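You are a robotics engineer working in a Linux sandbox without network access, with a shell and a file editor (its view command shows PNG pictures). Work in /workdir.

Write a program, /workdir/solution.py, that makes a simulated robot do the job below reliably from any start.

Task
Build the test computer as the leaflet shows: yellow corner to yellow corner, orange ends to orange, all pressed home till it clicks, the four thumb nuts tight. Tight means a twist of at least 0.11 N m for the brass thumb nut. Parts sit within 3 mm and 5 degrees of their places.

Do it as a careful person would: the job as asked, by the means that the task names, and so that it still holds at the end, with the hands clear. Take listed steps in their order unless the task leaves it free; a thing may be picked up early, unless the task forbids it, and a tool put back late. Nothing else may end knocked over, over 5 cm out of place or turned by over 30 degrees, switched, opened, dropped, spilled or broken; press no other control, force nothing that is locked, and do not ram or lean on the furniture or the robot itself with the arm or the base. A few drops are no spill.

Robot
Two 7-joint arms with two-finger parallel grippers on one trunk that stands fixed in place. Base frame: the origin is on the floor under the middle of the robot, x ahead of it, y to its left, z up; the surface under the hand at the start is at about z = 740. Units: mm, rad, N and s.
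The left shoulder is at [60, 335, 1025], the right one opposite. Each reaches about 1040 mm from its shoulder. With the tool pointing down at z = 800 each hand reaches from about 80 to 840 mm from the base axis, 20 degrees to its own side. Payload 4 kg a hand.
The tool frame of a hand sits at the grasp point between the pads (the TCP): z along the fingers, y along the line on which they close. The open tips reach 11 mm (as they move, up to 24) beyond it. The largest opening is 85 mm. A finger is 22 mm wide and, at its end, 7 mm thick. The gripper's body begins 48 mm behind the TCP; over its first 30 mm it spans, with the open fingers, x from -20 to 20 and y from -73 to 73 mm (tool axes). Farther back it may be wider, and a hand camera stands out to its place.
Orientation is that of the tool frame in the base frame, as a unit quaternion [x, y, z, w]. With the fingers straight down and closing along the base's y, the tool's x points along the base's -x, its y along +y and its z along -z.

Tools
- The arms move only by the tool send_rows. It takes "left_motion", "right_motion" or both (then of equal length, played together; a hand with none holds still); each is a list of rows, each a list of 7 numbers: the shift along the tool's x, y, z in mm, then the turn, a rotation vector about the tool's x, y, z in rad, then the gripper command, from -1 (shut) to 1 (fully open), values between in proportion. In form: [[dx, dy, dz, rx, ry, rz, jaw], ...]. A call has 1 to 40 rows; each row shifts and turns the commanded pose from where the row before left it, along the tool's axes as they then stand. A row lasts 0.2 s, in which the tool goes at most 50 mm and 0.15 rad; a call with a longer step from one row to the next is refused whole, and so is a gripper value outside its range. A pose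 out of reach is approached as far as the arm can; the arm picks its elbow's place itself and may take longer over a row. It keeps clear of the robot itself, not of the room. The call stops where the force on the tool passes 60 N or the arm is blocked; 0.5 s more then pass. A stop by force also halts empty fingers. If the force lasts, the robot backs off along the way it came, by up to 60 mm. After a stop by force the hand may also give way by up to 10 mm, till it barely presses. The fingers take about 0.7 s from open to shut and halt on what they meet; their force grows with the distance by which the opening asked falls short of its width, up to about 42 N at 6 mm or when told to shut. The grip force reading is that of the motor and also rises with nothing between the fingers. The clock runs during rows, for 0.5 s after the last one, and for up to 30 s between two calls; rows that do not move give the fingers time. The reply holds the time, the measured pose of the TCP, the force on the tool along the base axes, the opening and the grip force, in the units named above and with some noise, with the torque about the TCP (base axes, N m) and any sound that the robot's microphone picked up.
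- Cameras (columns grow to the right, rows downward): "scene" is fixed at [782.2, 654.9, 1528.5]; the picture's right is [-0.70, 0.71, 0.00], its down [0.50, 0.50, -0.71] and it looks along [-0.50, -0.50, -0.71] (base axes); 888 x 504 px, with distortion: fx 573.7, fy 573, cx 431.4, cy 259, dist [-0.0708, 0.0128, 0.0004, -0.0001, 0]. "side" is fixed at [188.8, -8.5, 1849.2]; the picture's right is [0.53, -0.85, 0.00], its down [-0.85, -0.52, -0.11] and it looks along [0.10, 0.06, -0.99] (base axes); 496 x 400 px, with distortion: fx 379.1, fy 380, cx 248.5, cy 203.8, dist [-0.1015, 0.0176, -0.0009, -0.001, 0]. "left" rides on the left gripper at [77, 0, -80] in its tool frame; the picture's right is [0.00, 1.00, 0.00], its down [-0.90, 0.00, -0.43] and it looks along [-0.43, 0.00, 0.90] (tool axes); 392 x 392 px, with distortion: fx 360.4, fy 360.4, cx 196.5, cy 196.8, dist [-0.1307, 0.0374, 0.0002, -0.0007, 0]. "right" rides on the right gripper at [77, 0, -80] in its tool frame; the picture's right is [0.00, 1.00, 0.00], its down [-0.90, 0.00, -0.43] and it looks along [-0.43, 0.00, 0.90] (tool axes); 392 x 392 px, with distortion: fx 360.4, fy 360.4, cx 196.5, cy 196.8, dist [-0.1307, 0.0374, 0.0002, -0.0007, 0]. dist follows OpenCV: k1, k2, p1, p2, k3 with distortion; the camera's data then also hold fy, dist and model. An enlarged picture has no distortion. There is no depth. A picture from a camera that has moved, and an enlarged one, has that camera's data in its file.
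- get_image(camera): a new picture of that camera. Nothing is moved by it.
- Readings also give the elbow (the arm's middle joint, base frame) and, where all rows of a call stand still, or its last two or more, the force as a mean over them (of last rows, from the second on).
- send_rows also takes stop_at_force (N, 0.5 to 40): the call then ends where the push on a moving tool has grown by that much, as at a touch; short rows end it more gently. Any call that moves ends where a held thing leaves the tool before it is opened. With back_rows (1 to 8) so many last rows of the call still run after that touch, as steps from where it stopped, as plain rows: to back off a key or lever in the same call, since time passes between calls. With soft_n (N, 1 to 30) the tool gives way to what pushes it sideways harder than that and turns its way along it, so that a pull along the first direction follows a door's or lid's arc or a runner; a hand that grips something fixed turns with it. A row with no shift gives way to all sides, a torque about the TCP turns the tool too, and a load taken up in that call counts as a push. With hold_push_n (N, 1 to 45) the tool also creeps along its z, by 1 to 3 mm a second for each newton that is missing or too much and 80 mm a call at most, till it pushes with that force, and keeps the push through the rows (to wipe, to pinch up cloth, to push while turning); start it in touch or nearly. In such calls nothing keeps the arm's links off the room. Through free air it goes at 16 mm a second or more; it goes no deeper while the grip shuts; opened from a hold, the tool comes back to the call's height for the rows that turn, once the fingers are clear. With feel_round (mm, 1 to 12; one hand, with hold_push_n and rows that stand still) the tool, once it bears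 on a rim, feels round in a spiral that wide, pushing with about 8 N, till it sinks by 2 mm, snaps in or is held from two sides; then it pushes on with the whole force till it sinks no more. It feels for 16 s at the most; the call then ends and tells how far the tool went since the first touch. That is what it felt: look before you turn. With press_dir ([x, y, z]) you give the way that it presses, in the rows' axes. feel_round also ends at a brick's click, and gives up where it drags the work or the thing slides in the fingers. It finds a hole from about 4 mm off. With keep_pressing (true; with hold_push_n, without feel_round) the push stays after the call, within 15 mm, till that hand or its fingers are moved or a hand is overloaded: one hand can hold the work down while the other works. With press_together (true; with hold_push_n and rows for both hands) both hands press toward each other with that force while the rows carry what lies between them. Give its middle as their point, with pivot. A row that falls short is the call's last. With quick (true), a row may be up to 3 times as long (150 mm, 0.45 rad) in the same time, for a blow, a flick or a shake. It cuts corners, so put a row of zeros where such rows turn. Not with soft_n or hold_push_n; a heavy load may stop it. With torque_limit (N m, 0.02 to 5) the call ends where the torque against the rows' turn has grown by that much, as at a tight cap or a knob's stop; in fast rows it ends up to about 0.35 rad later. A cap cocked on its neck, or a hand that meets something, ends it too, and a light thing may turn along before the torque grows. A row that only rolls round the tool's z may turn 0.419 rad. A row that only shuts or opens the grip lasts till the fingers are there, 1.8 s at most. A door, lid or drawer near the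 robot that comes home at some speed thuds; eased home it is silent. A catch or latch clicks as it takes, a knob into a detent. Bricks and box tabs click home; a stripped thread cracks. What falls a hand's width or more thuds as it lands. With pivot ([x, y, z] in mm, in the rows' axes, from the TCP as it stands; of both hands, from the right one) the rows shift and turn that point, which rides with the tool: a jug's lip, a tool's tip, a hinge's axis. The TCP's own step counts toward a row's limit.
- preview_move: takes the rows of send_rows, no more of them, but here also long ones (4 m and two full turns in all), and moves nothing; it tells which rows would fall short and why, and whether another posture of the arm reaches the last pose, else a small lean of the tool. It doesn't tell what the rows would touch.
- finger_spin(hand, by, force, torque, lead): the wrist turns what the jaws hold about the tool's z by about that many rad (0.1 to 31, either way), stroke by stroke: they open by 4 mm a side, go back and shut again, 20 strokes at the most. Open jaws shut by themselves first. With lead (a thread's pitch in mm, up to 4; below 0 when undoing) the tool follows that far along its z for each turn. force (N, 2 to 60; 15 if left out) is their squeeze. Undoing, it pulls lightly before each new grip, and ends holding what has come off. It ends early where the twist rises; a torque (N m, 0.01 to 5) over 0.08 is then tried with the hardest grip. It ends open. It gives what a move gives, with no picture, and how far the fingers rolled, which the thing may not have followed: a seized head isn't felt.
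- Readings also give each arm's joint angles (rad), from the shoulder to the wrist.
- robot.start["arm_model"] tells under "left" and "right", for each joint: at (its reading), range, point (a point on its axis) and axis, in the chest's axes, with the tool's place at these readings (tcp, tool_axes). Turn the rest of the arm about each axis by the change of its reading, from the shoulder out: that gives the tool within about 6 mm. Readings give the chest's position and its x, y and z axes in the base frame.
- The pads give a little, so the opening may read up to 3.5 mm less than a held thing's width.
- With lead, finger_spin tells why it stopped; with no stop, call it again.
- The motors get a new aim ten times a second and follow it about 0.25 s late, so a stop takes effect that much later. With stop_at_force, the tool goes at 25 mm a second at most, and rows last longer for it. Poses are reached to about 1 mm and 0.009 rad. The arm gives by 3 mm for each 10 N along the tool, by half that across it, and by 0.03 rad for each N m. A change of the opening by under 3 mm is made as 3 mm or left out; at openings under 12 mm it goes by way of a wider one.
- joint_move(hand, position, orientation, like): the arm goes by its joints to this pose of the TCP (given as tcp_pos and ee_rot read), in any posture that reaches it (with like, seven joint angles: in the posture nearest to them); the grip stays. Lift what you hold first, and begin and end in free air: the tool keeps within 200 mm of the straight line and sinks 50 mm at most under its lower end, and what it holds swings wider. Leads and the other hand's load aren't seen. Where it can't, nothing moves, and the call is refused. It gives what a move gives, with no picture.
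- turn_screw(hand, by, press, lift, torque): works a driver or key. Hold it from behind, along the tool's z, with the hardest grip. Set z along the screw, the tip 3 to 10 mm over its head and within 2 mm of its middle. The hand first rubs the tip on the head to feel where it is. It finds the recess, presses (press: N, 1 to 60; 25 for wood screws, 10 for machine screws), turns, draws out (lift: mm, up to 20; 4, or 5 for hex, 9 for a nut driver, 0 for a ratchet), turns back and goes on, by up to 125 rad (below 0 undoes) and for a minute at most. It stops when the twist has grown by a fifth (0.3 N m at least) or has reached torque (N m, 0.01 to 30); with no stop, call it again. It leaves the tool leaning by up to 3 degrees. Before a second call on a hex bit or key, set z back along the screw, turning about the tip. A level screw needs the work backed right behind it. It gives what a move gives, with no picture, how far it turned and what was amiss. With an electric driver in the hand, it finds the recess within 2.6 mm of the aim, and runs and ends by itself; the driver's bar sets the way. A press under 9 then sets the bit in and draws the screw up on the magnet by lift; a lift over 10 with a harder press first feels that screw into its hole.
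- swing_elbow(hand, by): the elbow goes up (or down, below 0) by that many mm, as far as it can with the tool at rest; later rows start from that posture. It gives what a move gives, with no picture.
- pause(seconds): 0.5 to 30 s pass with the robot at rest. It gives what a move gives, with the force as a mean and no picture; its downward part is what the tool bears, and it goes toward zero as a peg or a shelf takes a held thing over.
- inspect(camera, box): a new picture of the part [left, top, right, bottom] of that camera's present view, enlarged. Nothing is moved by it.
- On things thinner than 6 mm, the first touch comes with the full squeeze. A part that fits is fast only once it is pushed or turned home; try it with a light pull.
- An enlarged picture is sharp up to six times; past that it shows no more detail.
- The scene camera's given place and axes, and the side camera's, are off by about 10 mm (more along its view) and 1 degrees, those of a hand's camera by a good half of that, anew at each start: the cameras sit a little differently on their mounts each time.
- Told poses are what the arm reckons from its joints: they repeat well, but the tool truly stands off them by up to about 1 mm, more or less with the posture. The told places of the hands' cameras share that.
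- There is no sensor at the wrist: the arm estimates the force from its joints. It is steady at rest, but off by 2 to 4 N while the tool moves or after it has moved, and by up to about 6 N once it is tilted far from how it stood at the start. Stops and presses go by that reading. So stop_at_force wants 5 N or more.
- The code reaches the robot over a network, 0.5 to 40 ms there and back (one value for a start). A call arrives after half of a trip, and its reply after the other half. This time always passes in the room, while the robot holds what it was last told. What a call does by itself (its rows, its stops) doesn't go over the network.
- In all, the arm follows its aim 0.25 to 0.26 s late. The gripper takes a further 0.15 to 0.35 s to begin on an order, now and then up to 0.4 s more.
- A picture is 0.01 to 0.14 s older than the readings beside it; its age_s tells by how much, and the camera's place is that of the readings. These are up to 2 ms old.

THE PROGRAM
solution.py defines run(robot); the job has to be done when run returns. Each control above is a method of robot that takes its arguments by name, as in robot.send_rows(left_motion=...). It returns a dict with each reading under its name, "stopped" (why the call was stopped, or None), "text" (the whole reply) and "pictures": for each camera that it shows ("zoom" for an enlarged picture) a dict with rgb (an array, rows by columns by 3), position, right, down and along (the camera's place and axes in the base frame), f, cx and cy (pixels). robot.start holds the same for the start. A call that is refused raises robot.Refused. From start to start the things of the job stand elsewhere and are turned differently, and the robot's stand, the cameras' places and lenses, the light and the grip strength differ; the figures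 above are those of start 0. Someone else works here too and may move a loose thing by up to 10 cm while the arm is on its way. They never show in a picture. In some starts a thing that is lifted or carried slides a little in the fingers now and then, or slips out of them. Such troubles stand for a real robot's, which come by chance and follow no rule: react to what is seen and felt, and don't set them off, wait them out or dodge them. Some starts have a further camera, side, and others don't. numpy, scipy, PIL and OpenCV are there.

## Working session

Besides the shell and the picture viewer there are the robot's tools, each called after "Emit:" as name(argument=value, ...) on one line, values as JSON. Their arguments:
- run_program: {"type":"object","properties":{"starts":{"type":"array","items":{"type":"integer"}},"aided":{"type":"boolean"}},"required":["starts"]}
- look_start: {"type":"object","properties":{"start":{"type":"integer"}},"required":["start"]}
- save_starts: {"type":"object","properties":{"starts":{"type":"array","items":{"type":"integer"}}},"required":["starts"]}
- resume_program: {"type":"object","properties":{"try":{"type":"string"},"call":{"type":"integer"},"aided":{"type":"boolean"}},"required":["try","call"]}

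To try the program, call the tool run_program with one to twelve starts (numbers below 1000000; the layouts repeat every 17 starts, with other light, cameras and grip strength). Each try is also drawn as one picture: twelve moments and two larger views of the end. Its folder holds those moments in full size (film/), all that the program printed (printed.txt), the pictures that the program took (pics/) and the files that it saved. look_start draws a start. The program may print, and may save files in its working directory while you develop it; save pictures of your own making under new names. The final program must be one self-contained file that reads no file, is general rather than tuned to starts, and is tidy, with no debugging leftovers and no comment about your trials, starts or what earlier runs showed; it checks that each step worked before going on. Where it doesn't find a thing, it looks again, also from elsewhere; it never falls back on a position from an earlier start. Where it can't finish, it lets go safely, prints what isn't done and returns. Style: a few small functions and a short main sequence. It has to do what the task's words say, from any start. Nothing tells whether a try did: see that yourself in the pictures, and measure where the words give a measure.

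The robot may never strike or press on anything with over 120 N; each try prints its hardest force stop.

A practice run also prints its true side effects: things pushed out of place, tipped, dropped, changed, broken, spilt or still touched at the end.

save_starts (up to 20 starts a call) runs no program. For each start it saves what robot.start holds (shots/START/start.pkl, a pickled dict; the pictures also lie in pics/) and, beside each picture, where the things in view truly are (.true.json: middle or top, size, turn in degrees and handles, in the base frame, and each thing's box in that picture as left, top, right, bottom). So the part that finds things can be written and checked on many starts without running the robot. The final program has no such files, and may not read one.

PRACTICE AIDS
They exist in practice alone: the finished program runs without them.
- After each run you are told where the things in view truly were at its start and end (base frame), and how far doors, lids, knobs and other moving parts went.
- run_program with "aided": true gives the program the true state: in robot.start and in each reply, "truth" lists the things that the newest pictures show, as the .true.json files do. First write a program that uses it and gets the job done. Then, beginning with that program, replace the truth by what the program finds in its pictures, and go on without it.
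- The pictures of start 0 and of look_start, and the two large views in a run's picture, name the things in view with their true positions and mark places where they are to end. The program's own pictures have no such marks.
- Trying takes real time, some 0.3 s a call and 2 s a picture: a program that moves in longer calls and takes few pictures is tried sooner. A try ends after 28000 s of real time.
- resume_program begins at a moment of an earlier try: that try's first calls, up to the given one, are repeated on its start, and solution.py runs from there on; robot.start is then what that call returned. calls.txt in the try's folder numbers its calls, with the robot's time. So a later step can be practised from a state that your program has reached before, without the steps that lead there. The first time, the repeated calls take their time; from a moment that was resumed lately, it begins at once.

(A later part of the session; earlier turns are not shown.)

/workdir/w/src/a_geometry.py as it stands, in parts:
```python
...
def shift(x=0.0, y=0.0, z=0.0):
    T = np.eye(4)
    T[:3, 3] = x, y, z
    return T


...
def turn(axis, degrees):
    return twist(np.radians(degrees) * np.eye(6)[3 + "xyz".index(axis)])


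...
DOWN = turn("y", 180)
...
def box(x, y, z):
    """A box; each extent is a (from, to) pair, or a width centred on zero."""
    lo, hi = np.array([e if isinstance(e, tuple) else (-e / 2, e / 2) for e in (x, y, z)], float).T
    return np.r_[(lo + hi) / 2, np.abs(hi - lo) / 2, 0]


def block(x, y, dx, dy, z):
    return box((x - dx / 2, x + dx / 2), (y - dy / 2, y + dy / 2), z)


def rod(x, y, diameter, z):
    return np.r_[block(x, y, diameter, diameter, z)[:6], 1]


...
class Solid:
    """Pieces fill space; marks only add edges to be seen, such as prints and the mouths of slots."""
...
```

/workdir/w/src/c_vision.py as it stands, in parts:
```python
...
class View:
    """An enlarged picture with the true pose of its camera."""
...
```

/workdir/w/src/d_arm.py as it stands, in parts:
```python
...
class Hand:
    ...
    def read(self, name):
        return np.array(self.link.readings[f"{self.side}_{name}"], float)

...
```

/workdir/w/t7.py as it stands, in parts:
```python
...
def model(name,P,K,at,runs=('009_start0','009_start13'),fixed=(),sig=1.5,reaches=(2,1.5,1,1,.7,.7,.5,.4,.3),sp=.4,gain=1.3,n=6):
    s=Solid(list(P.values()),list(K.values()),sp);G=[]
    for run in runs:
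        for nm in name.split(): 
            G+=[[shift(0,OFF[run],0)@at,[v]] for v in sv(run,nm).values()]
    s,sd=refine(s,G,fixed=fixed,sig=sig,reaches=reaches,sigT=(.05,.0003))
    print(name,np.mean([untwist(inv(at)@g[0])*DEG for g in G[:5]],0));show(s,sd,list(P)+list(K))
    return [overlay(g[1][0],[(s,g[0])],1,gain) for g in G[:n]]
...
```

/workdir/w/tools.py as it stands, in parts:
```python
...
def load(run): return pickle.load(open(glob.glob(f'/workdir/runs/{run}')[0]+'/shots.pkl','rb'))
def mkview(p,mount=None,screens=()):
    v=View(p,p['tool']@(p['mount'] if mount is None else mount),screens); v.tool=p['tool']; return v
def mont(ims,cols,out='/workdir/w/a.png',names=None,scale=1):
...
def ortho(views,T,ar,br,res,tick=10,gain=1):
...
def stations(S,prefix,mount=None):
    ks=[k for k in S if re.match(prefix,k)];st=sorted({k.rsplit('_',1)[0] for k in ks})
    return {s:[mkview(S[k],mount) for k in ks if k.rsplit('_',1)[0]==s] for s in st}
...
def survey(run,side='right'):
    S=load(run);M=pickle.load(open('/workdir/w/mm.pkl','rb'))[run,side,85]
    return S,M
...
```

View /workdir/w/a.png

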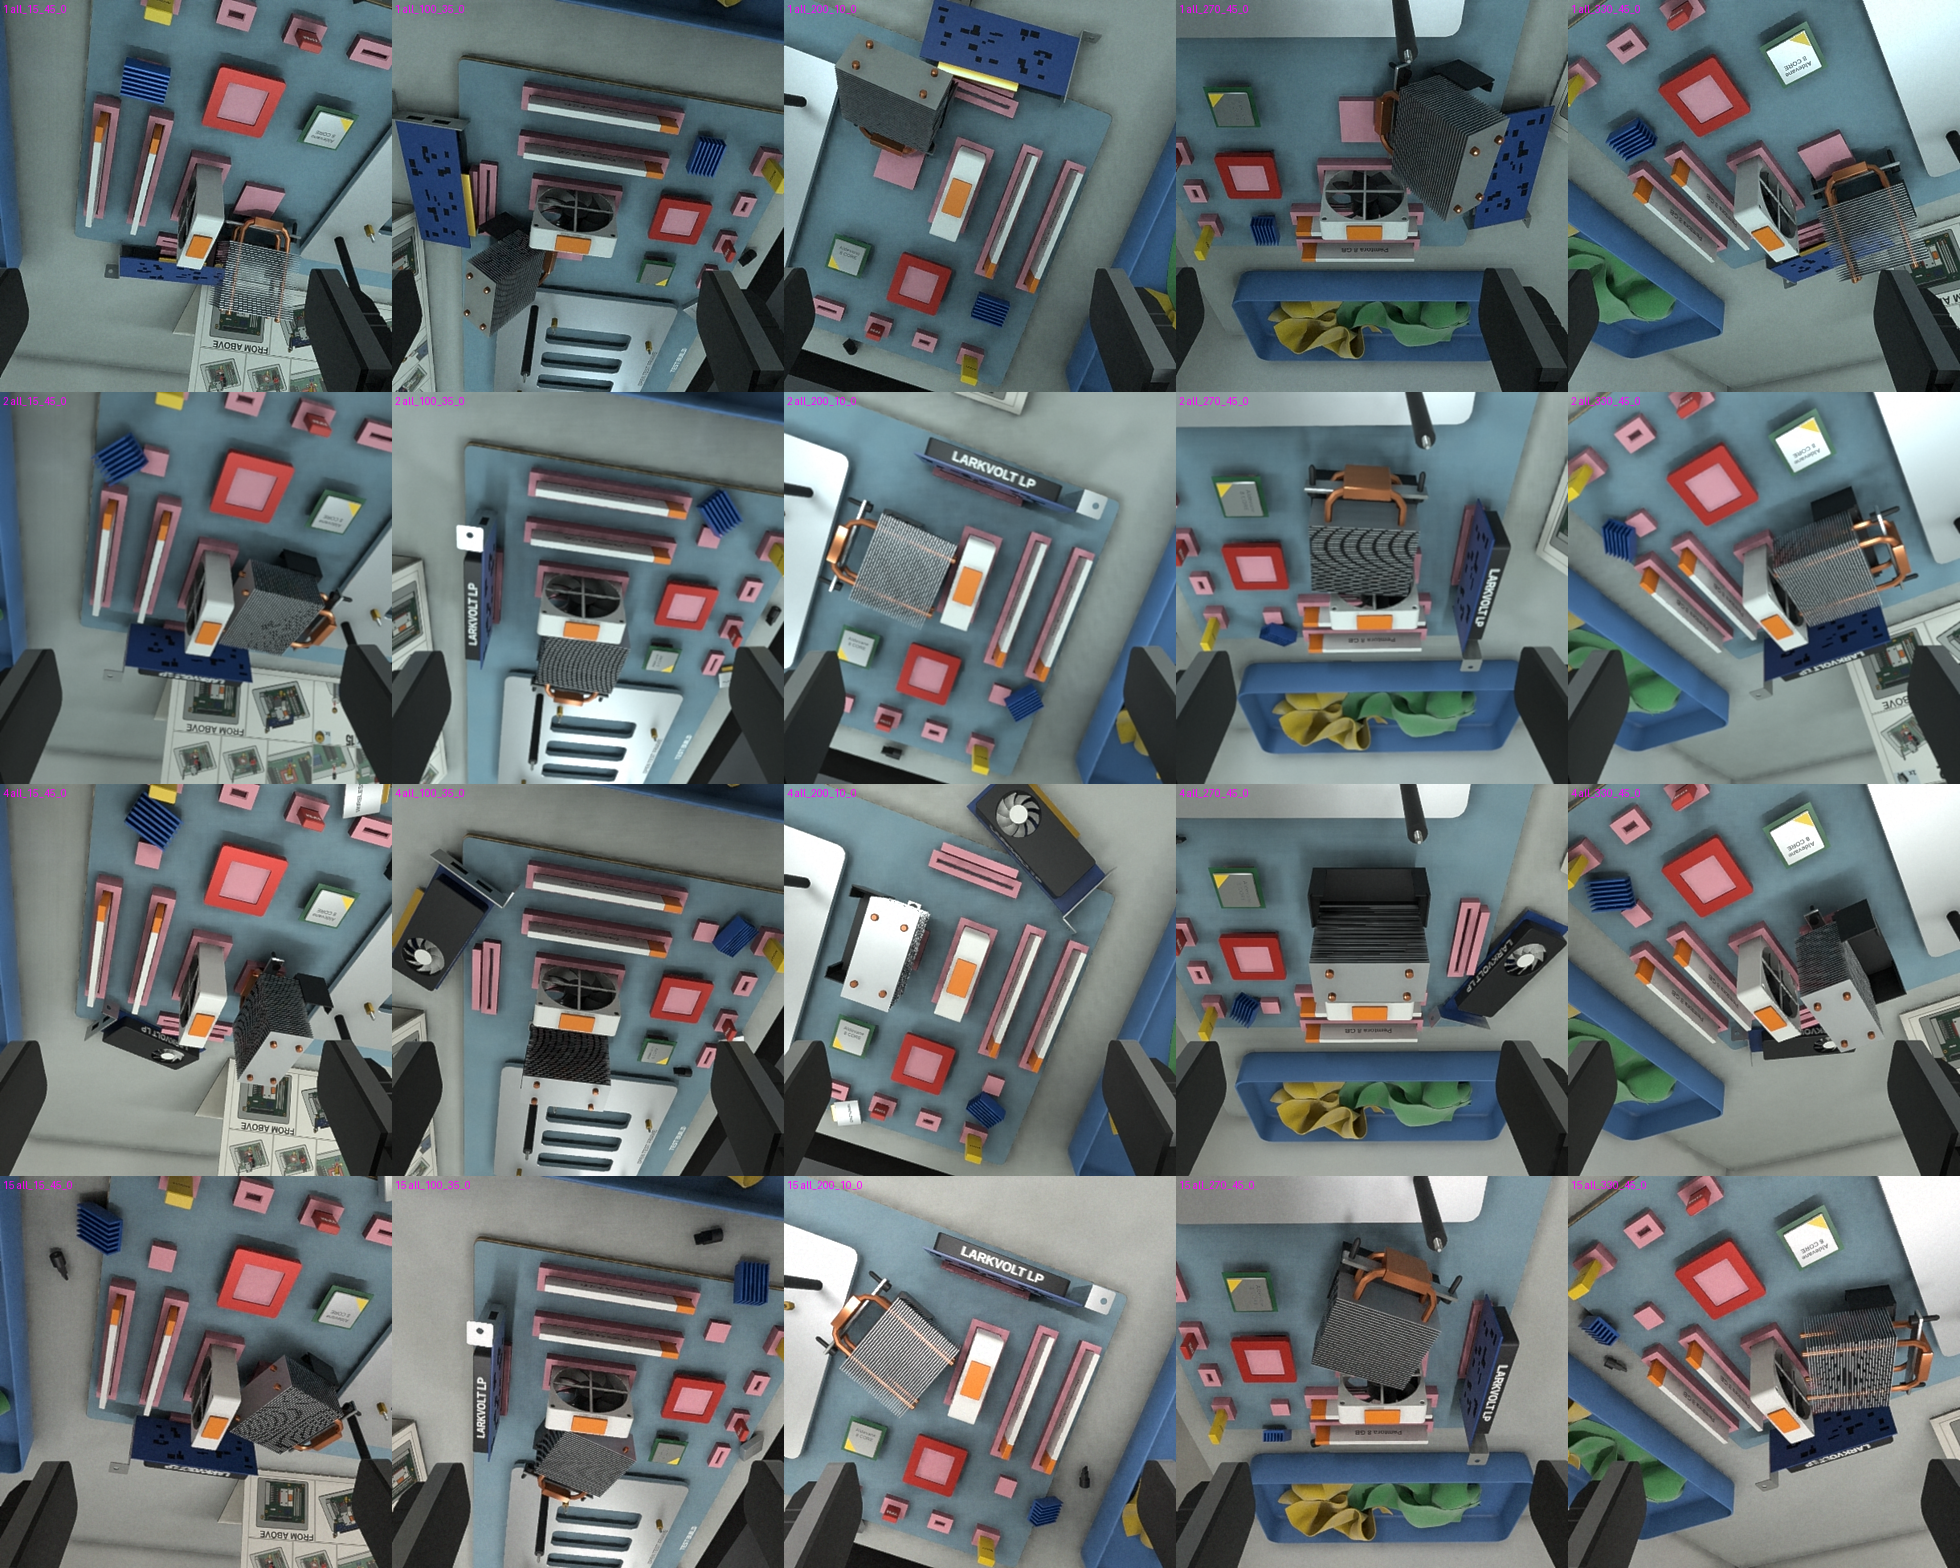

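```bash
cd /workdir
cat > w/t4.py <<'E'
exec(open('/workdir/w/tools.py').read())
OFFS={0:(0,0),3:(0,0),11:(0,0),4:(0,-150),5:(0,-150),6:(0,-150),15:(0,-150),16:(0,-200),9:(150,-350),12:(150,-450)}
def fixed(p):
    K=np.array([[p['f'],0,p['cx']],[0,p.get('fy',p['f']),p['cy']],[0,0,1]]);K2=K.copy();K2[1,1]=K[0,0]
    T=shift(*p['position']);T[:3,:3]=np.c_[p['right'],p['down'],p['along']]
    return View(dict(p,rgb=cv2.undistort(p['rgb'],K,np.array(p['dist']),None,K2)),T)
ims=[];ns=[]
for s in (0,1,2,4,5,7,8,9,10,12,13,16):
    S=pickle.load(open(f'shots/{s}/start.pkl','rb'));o=OFFS.get(s,(0,-100))
    ims.append(ortho([fixed(S['pictures']['side'])],shift(398+o[0],117+o[1],745),(-450,550),(-900,700),3.1,200));ns.append('      %d'%s)
mont(ims,6,names=ns)
S=load('010_start15');vs=[mkview(p) for k,p in S.items() if k.startswith('all')]
dr,npc,Ts=pickle.load(open('w/board2.pkl','rb'))
S,M=survey('009_start50','left');st=stations(S,'mbL',M)
a=ortho(st['mbL_20_0'],shift(458,185,766.6+6),(-100,100),(-110,110),.25,10,1.3)
b=ortho([vs[2]],shift(398.2,117.1-150,751),(-250,250),(-600,-160),.5,50,1.3)
mont([a,b],2,out='/workdir/w/b.png')
E
python3 w/t4.py
```

```text
(no output)
```

View /workdir/w/a.png

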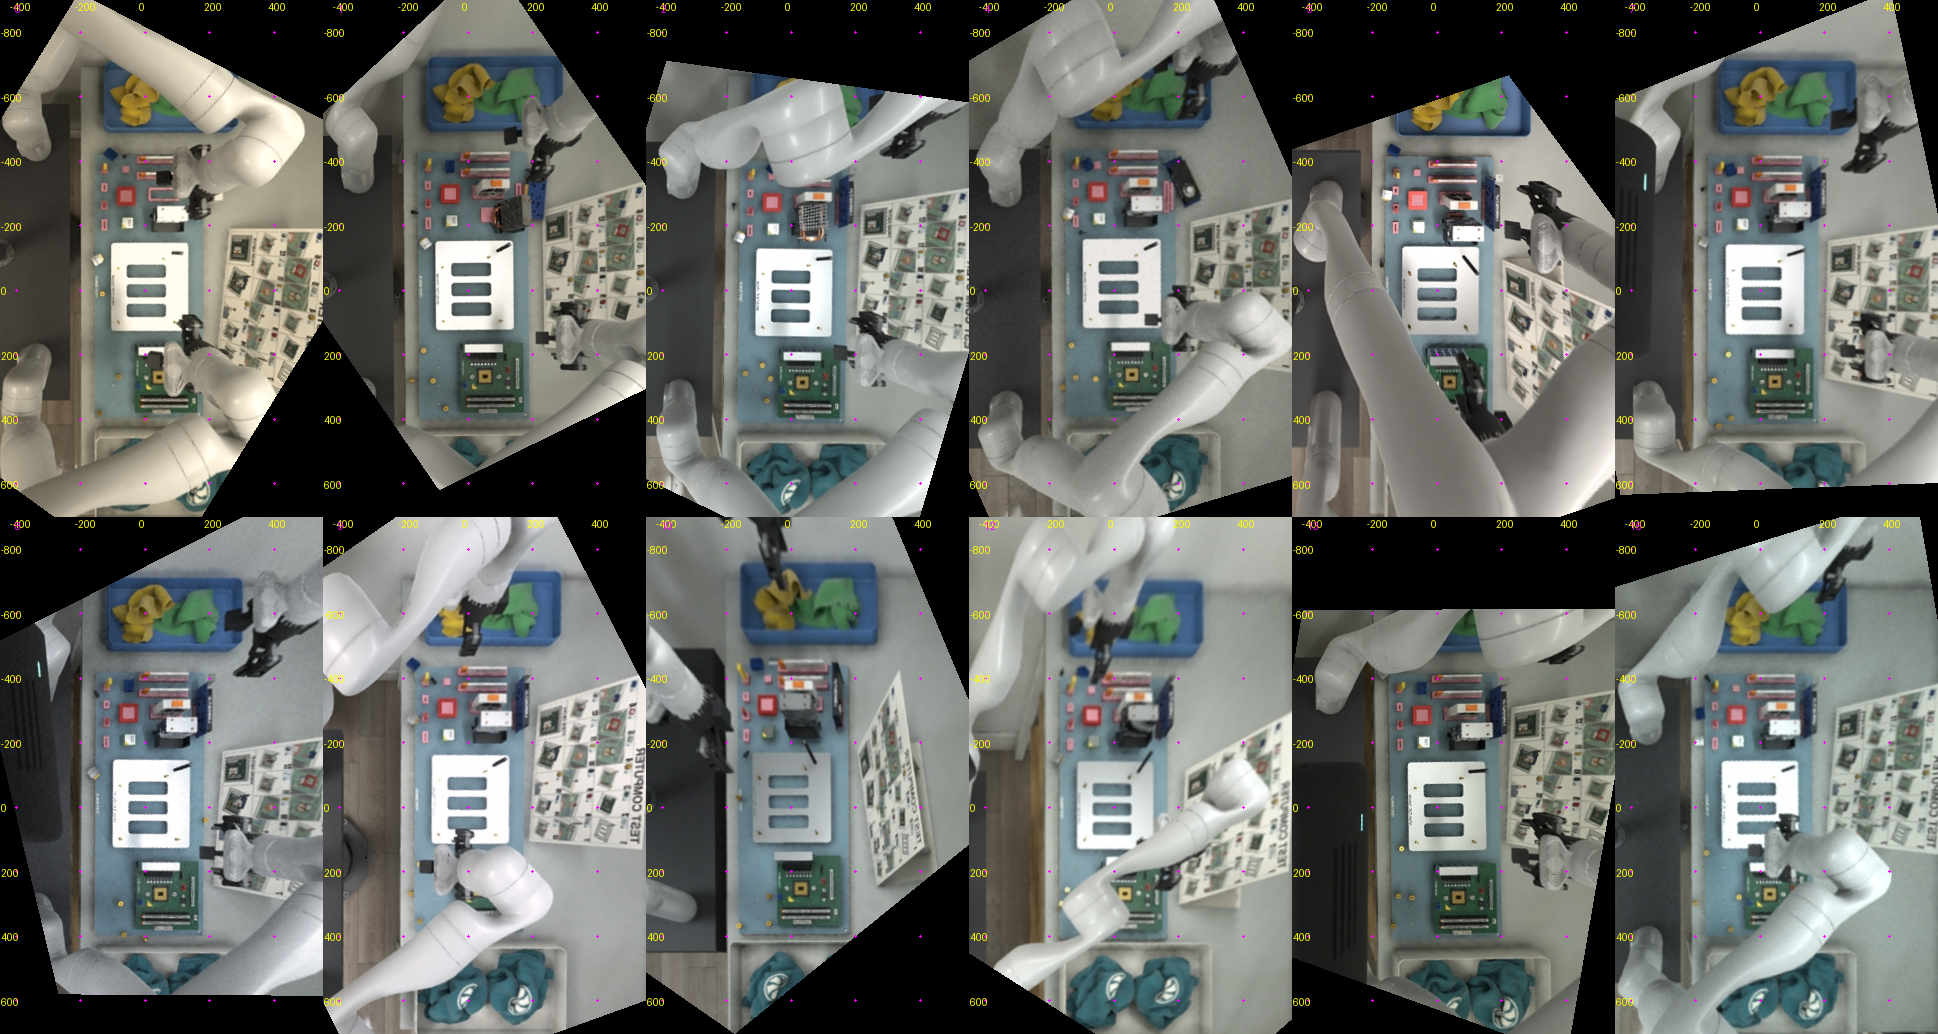

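View /workdir/w/b.png

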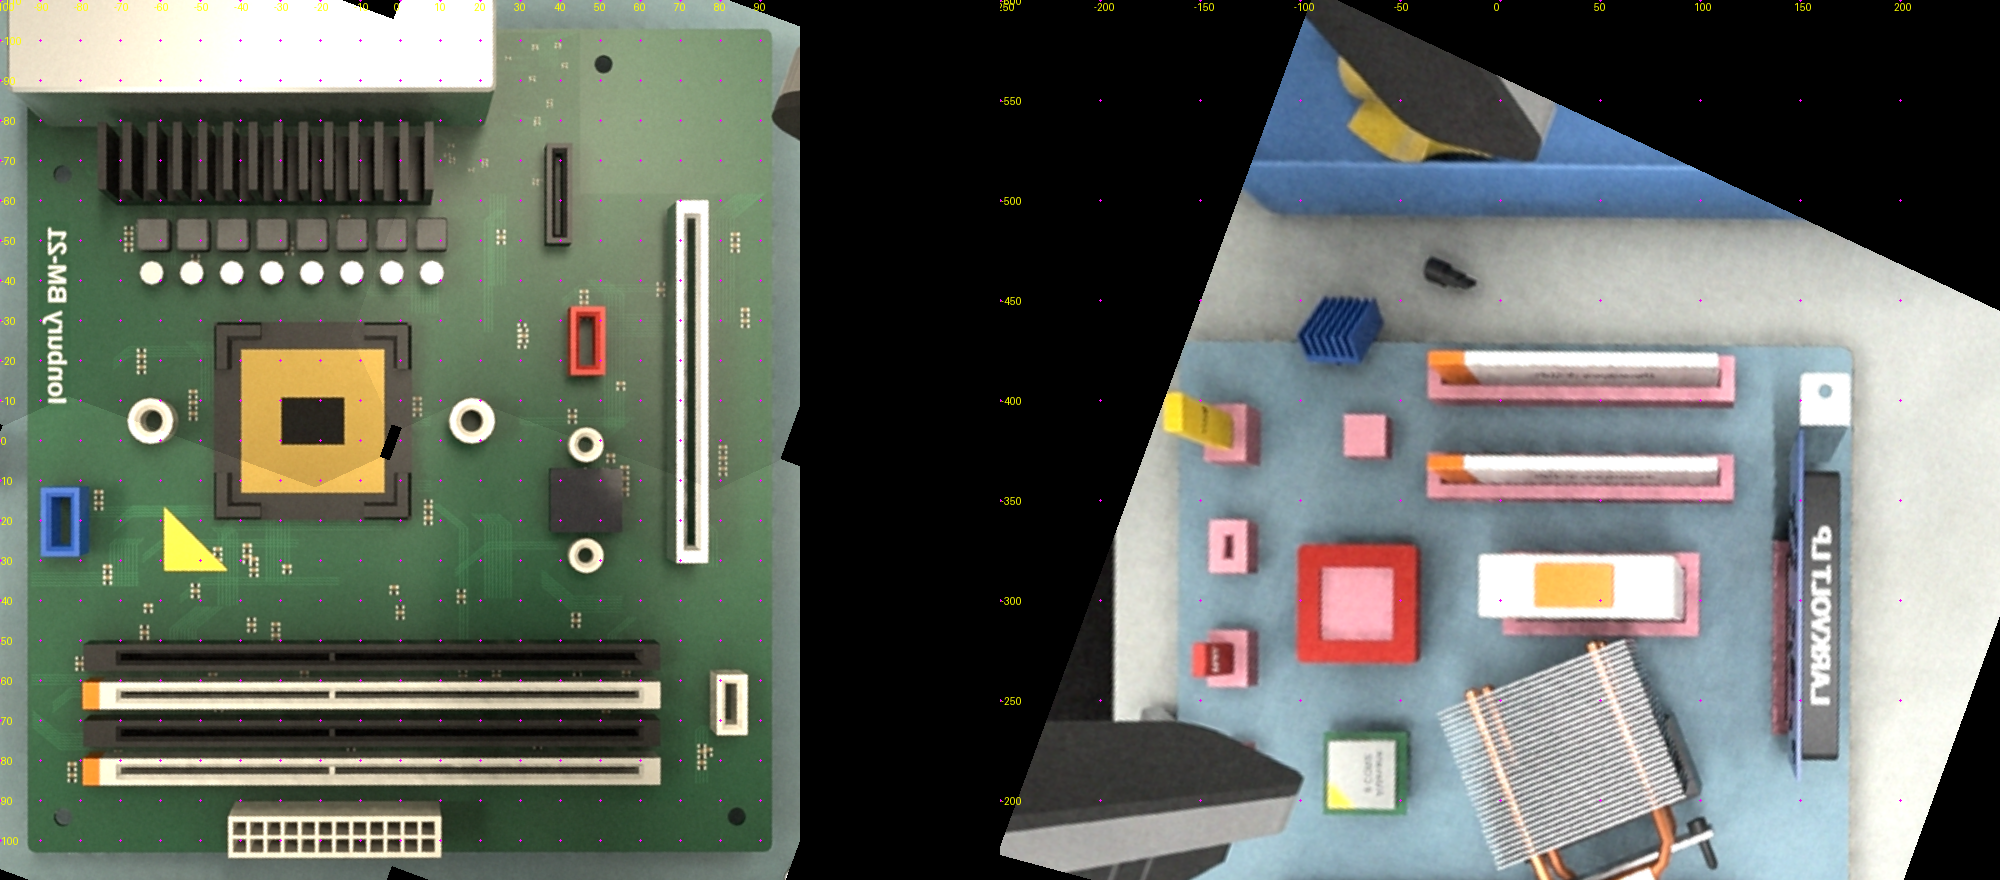

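```bash
cd /workdir
cat > w/src/b_models.py <<'E'


# ---------------------------------------------------------------- the gripper, in the tool's frame

def tip_reach(opening):
    return np.sqrt(57.49 ** 2 - (opening / 2 - 5.6) ** 2) - 33


@functools.cache
def fingers(narrow, wide):
    """The room that the fingers take between two openings."""
    near, far, pieces = tip_reach(wide), tip_reach(narrow), []
    for s in (-1, 1):
        inner, outer = s * narrow / 2, s * wide / 2
        pieces += [box(22, (inner, outer + s * 6.5), (near - 38, far - 3)),
                   box(16, (inner, outer + s * 6.5), (far - 3, far)),
                   box(15, (inner + s, outer + s * 14), (near - 44, far - 7)),
                   box(38, (inner, outer + s * 35), (-50, far - 43))]
    return Solid(pieces)


WRIST = Solid([box(40, 150, (-110, -40)), box(78, 90, (-150, -76)), box((-58, 0), 50, (-150, -84)),
               box((0, 106), 46, (-135, -72)), box(110, 110, (-310, -140))])
PAD_AXES = turn("x", 90)
OPEN_PADS = Solid([piece for s in (-1, 1) for piece in (
    box(22, (-26.5, 6), (s * 42.6, s * 44.1)), box(22, (-26.5, 6), (s * 44.1, s * 49.1)),
    box(12, (5.9, 11), (s * 42.6, s * 49.1)), *(rod(x, 6, 10, (s * 42.6, s * 49.1)) for x in (-6, 6)))], spacing=0.5)


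# ---------------------------------------------------------------- the bench, in the frame of the seated board

TABLE, MAT = -38.2, -27.2
STUDS = [(52, -96), (86, 96), (-86, 96), (-86, -68)]
POST = (81.1, -116.1)
PLATE = Solid([box((-107.6, 127.6), (-146.6, 122.6), (-21.6, -13.6)), rod(*POST, 10.6, (-13.6, 79.3)), rod(*POST, 3.7, (79.3, 87.5)),
               *(rod(*stud, 8.4, (-13.6, -1.6)) for stud in STUDS), *(rod(*stud, 3.8, (-1.6, 8.2)) for stud in STUDS)],
              [block(0, y, 121, 41, (-13.6, -13.6)) for y in (-60, 0, 60)], 1.5)
HOLDERS = Solid([block(x, y, dx, dy, (MAT, MAT + height)) for x, y, dx, dy, height in (
    (-58.2, -207.1, 26, 26, 13.6), (-62.2, -289.1, 48, 48, 15), (-62.2, -372.1, 20, 20, 8.6), (-128.2, -207.1, 18, 36, 9),
    (-128.2, -262.1, 19, 27.5, 10), (-128.2, -317.1, 18, 25.5, 10), (-128.2, -372.1, 20, 27.5, 13), (54.8, -227.1, 44, 44, 8),
    (54.8, -295.1, 95, 40.5, 12), (44.3, -353.1, 148, 20, 14), (44.3, -401.1, 148, 20, 14), (147.8, -281, 20, 98, 10))])
FLOORING = Solid([box((-200, 700), 2000, (-100, TABLE)), box((-160, 176), (-428, 408), (TABLE, MAT))])
FURNITURE = Solid([box((-140, 300), (-730, -488), (TABLE, 30)), box((-170, 330), (425, 750), (TABLE, 50)),
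                   box((-200, 900), (-900, -735), (TABLE, 900)), box((-600, -208), 2000, (-100, -10))])
LEAFLET = Solid([box((0, 350), (-400, 340), (-100, 0))])
LEAFLET_PLACE = shift(190, 0, TABLE) @ turn("y", -57)
TRUNK = Solid([rod(60, 335, 110, (700, 1080)), rod(60, -335, 110, (700, 1080)), rod(0, 0, 90, (700, 1700))])


# ---------------------------------------------------------------- the parts, each upright with the end that goes in at z = 0

class Grip:
    """Where the tool stands in the part's frame, and the width between the pads."""

    def __init__(self, pose, width, cost):
        self.pose, self.width, self.cost = pose, width, cost


def grips(point, across, width, bite, leans=(0, 15, 30), cost=0):
    """Grips that close on the point, across z or across a bearing in degrees, with the tips bite mm past it."""
    base = shift(*point) @ (turn("x", 90) if across == "z" else turn("z", across - 90)) @ DOWN
    return [Grip(base @ turn("y", lean) @ turn("z", flip) @ shift(z=bite - tip_reach(width)), width, cost)
            for lean in sorted({*leans, *(-a for a in leans)} - {-180}) for flip in (0, 180)]


class Part:
    """Seat is its place on the board, travel how far it slides in, home where its holder keeps it."""

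    def __init__(self, name, solid, grips, seat, travel, home=None, turns=(0, 180)):
        self.name, self.solid, self.grips, self.travel, self.turns = name, solid, grips, travel, turns
        self.seat, self.home = shift(*seat), home and shift(*home)
        self.pose, self.seated = None, False


ROUND = range(0, 360, 30)
ANY_LEAN = (0, 15, 30, 45, 60, 75, 90, 120, 150, 180)
BOARD = Solid(
    [box(190, 210, (-1.6, 0)), block(-35.5, -92.6, 114.5, 23.4, (0, 32.5)), block(-34.2, -68.1, 84.5, 16.1, (0, 20.3)),
     block(-22, -5, 50.1, 50.1, (0, 3)), block(-84, 20, 9.6, 17.1, (0, 9.6)), block(47, -25, 8.7, 17.1, (0, 6.6)),
     block(40, -62, 6.4, 25, (0, 5.9)), block(47, 15, 18.1, 16.1, (0, 4)), block(72, -14.5, 7.8, 89.2, (0, 11)),
     block(83, 66, 7.7, 15.1, (0, 6.6)), block(-16, 97, 52.2, 10.2, (0, 12.5)), block(-27, -51.5, 78, 8, (0, 5)),
     *(rod(x, -5, 11.1, (0, 8)) for x in (-62, 18)), *(rod(47, y, 8.5, (0, 4)) for y in (1, 29)),
     *(block(-7, y, 144, 6.7, (0, 7)) for y in (54, 63.5, 73, 82.5)), *(rod(x, -42, 6, (0, 7)) for x in range(-62, 9, 10))],
    [block(-22, -5, 36.2, 36.2, (3.1, 3.1)), block(-22, -5, 16, 12, (3.1, 3.1)), *(rod(*stud, 4.6, (0, 0)) for stud in STUDS)], 1.2)
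NUT = Solid([rod(0, 0, 16, (4, 14)), rod(0, 0, 10, (0, 4))], [rod(0, 0, 4, (0, 14))], 0.4)
PROCESSOR = Solid([box(40, 40, (0, 1.3)), box(31.7, 31.7, (1.3, 5))], spacing=0.6)
FRAME = Solid([box(56.8, 56.8, (0, 6.8))], [box(34.7, 34.7, (6.8, 6.8))], 0.8)
HEAT_SINK = Solid([box(26, 36, (4, 7)), *(block(x, 0, 1.6, 36, (7, 18)) for x in np.linspace(-12.2, 12.2, 7)),
                   *(rod(0, y, 3.4, (0, 4)) for y in (-14, 14))], spacing=0.8)
WIRELESS = Solid([box(8.7, 29.6, (5.5, 33)), box(1.4, 18.6, (0, 5.5))], spacing=0.5)
SECURITY = Solid([box(5.6, 15.4, (6.5, 27.7)), box(3, 11.6, (0, 6.5))], spacing=0.4)
BEEPER = Solid([rod(0, 0, 12, (14.5, 24)), box(6, 12, (6.5, 14.5)), box(2.5, 10, (0, 6.5))], spacing=0.4)
BOOT_STICK = Solid([box(7.5, 16.4, (9, 46.7)), box(4.4, 12, (0, 9))], spacing=0.5)
MEMORY = Solid([box((-50, 66.3), 6, (6, 35)), box((-66.5, -50), 6, (6, 35)), box(129, 1.3, (0, 6))], spacing=1.0)
COOLER = Solid(
    [box(84, 40.2, (37.5, 107.9)), box(88, (20, 48.7), (29, 31)), box(92, 13.4, (16.8, 19)), box(34, 34, (5.9, 14)),
     *(piece for s in (-1, 1) for piece in (
         block(s * 42.8, 34.3, 2.4, 28.8, (31, 68)), block(s * 38.6, 47.5, 10.8, 2.4, (31, 68)), rod(s * 40, 0, 4.2, (0.5, 16.8)),
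         rod(s * 40, 0, 8.6, (19, 23)), rod(s * 28, 12, 5.9, (20, 109.6)), rod(s * 28, -12, 5.9, (20, 109.6))))], spacing=1.2)
FAN = Solid([box(79.2, 25, (0, 79.4)), box(32.2, 20, (79.4, 82.6))], spacing=1.0)
CARD = Solid([box(1.6, (-82, 68), (9, 64)), box((0.8, 16), (-64, 60), (11, 64)), box((-1, 18), (-83, -82), (9, 77)),
              box((-1, 19), (-101, -82), (76, 77)), box(1.6, 80, (0, 9))], [rod(9, -93, 5, (77, 77))], 1.2)


def kit_parts():
    """The parts in the leaflet's order."""
    def nut(x, y, z):
        return Part("thumb nut", NUT, [g for a in range(0, 180, 30) for g in grips((0, 0, 9), a, 16, 4, (0, 15, 30, 45, 60))], (x, y, z), 9, turns=ROUND)

    def memory(y, home):
        return Part("memory module", MEMORY, grips((0, 0, 26), 90, 6, 8), (-5, y, 1), 6, (44.8, home, MAT), (0,))

    return [
        Part("mainboard", BOARD, grips((-10, -92.6, 18), 90, 23.4, 12), (0, 0, 0), 10, turns=(0,)),
        *(nut(*stud, 0) for stud in STUDS[:3]),
        Part("processor", PROCESSOR, grips((0, 0, 3.2), 0, 32, 1.4, (0,)) + grips((0, 0, 3.2), 90, 32, 1.4, (0,)),
             (-22, -5, 3), 3, (-58.2, -207.1, -13.6), (0,)),
        Part("socket frame", FRAME, [g for y in (-18, 18) for g in grips((0, y, 4), 0, 57, 2.5, (0,))] + grips((0, 0, 4), 90, 57, 1.5, (0,)),
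             (-22, -5, 0.5), 6, (-62.2, -289.1, -17.2), (0, 90, 180, 270)),
        Part("chipset heat sink", HEAT_SINK, grips((0, 0, 12), 0, 26, 5, (0, 15, 30, 45)) + grips((0, 0, 12), 90, 36, 5, (0, 15, 30, 45)),
             (47, 15, 0), 4, (-62.2, -372.1, -22.6)),
        Part("wireless module", WIRELESS, grips((0, 0, 25), 0, 9, 8) + grips((0, 0, 20), 90, 30, 4, ANY_LEAN), (40, -62, 0.5), 5),
        Part("security module", SECURITY, grips((0, 0, 20), 0, 6, 7) + grips((0, 0, 20), 90, 16, 7), (47, -25, 0.5), 6, (-128.2, -262.1, -23.2)),
        Part("beeper module", BEEPER, [g for a in range(0, 180, 30) for g in grips((0, 0, 19), a, 12, 4, ANY_LEAN)], (83, 66, 0.5), 6),
        Part("boot stick", BOOT_STICK, grips((0, 0, 36), 0, 8, 10) + grips((0, 0, 36), 90, 17, 10), (-84, 20, 0.5), 9, (-128.2, -372.1, -23.2)),
        memory(63.5, -353.1), memory(82.5, -401.1),
        Part("tower cooler", COOLER, grips((0, 0, 92), 90, 40, 14), (-22, -5, 2.1), 6, (54.8, -227.1, -25.2), (0,)),
        Part("cooler fan", FAN, grips((0, 0, 68), 90, 25, 12) + grips((0, 0, 68), 0, 80, 12), (-22, 28.3, 33), 37, (54.8, -295.1, MAT)),
        Part("video card", CARD, grips((7.6, -5, 52), 0, 17, 12), (72, -14.5, 2), 9, (147.8, -281, MAT), (0,)),
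        nut(*POST, 80.3)]
E
cat > w/t8.py <<'E'
exec(open('/workdir/w/t7.py').read().split("if __name__")[0])
ims=[]
ims+=model('videocard videocardA videocardB',dict(pcb=box((-9.5,-8),(-66,84.5),(762,817)),sh=box((-8,7),(-46,74),(765,815)),br=box((-10,9),(-66.5,-65.5),(760,828.5)),tab=box((-10,10),(-84.5,-66),(827.5,828.5)),h=box((-18,0),(-25,70),(751,760))),dict(o=rod(0,-77,5,(828.5,828.5))),shift(555,-181,0),sp=1,n=8,sig=2,reaches=(3,2,2,1.5,1,1,.7,.7,.5,.4))
mont(ims,4)
E
python3 w/t8.py
```

```text
videocard videocardA videocardB [-0.03 -0.01 -0.02  0.01 -0.04  0.01]
 0 pcb      box c(-9.03, 9.82) size(0.00, 149.06) z(758.29, 817.52) sd 0.06
 1 sh       box c(-0.91, 13.94) size(16.44, 122.22) z(765.89, 815.99) sd 0.11
 2 br       box c(-0.67, -64.17) size(20.07, 0.07) z(759.51, 828.15) sd 0.10
 3 tab      box c(-0.84, -74.68) size(20.13, 21.21) z(828.15, 828.15) sd 0.05
 4 h        box c(-9.33, 23.94) size(17.03, 95.85) z(750.71, 760.46) sd 0.11
 5 o        rod c(-0.84, -77.74) size(5.66, 5.66) z(828.19, 828.19) sd 0.08
```

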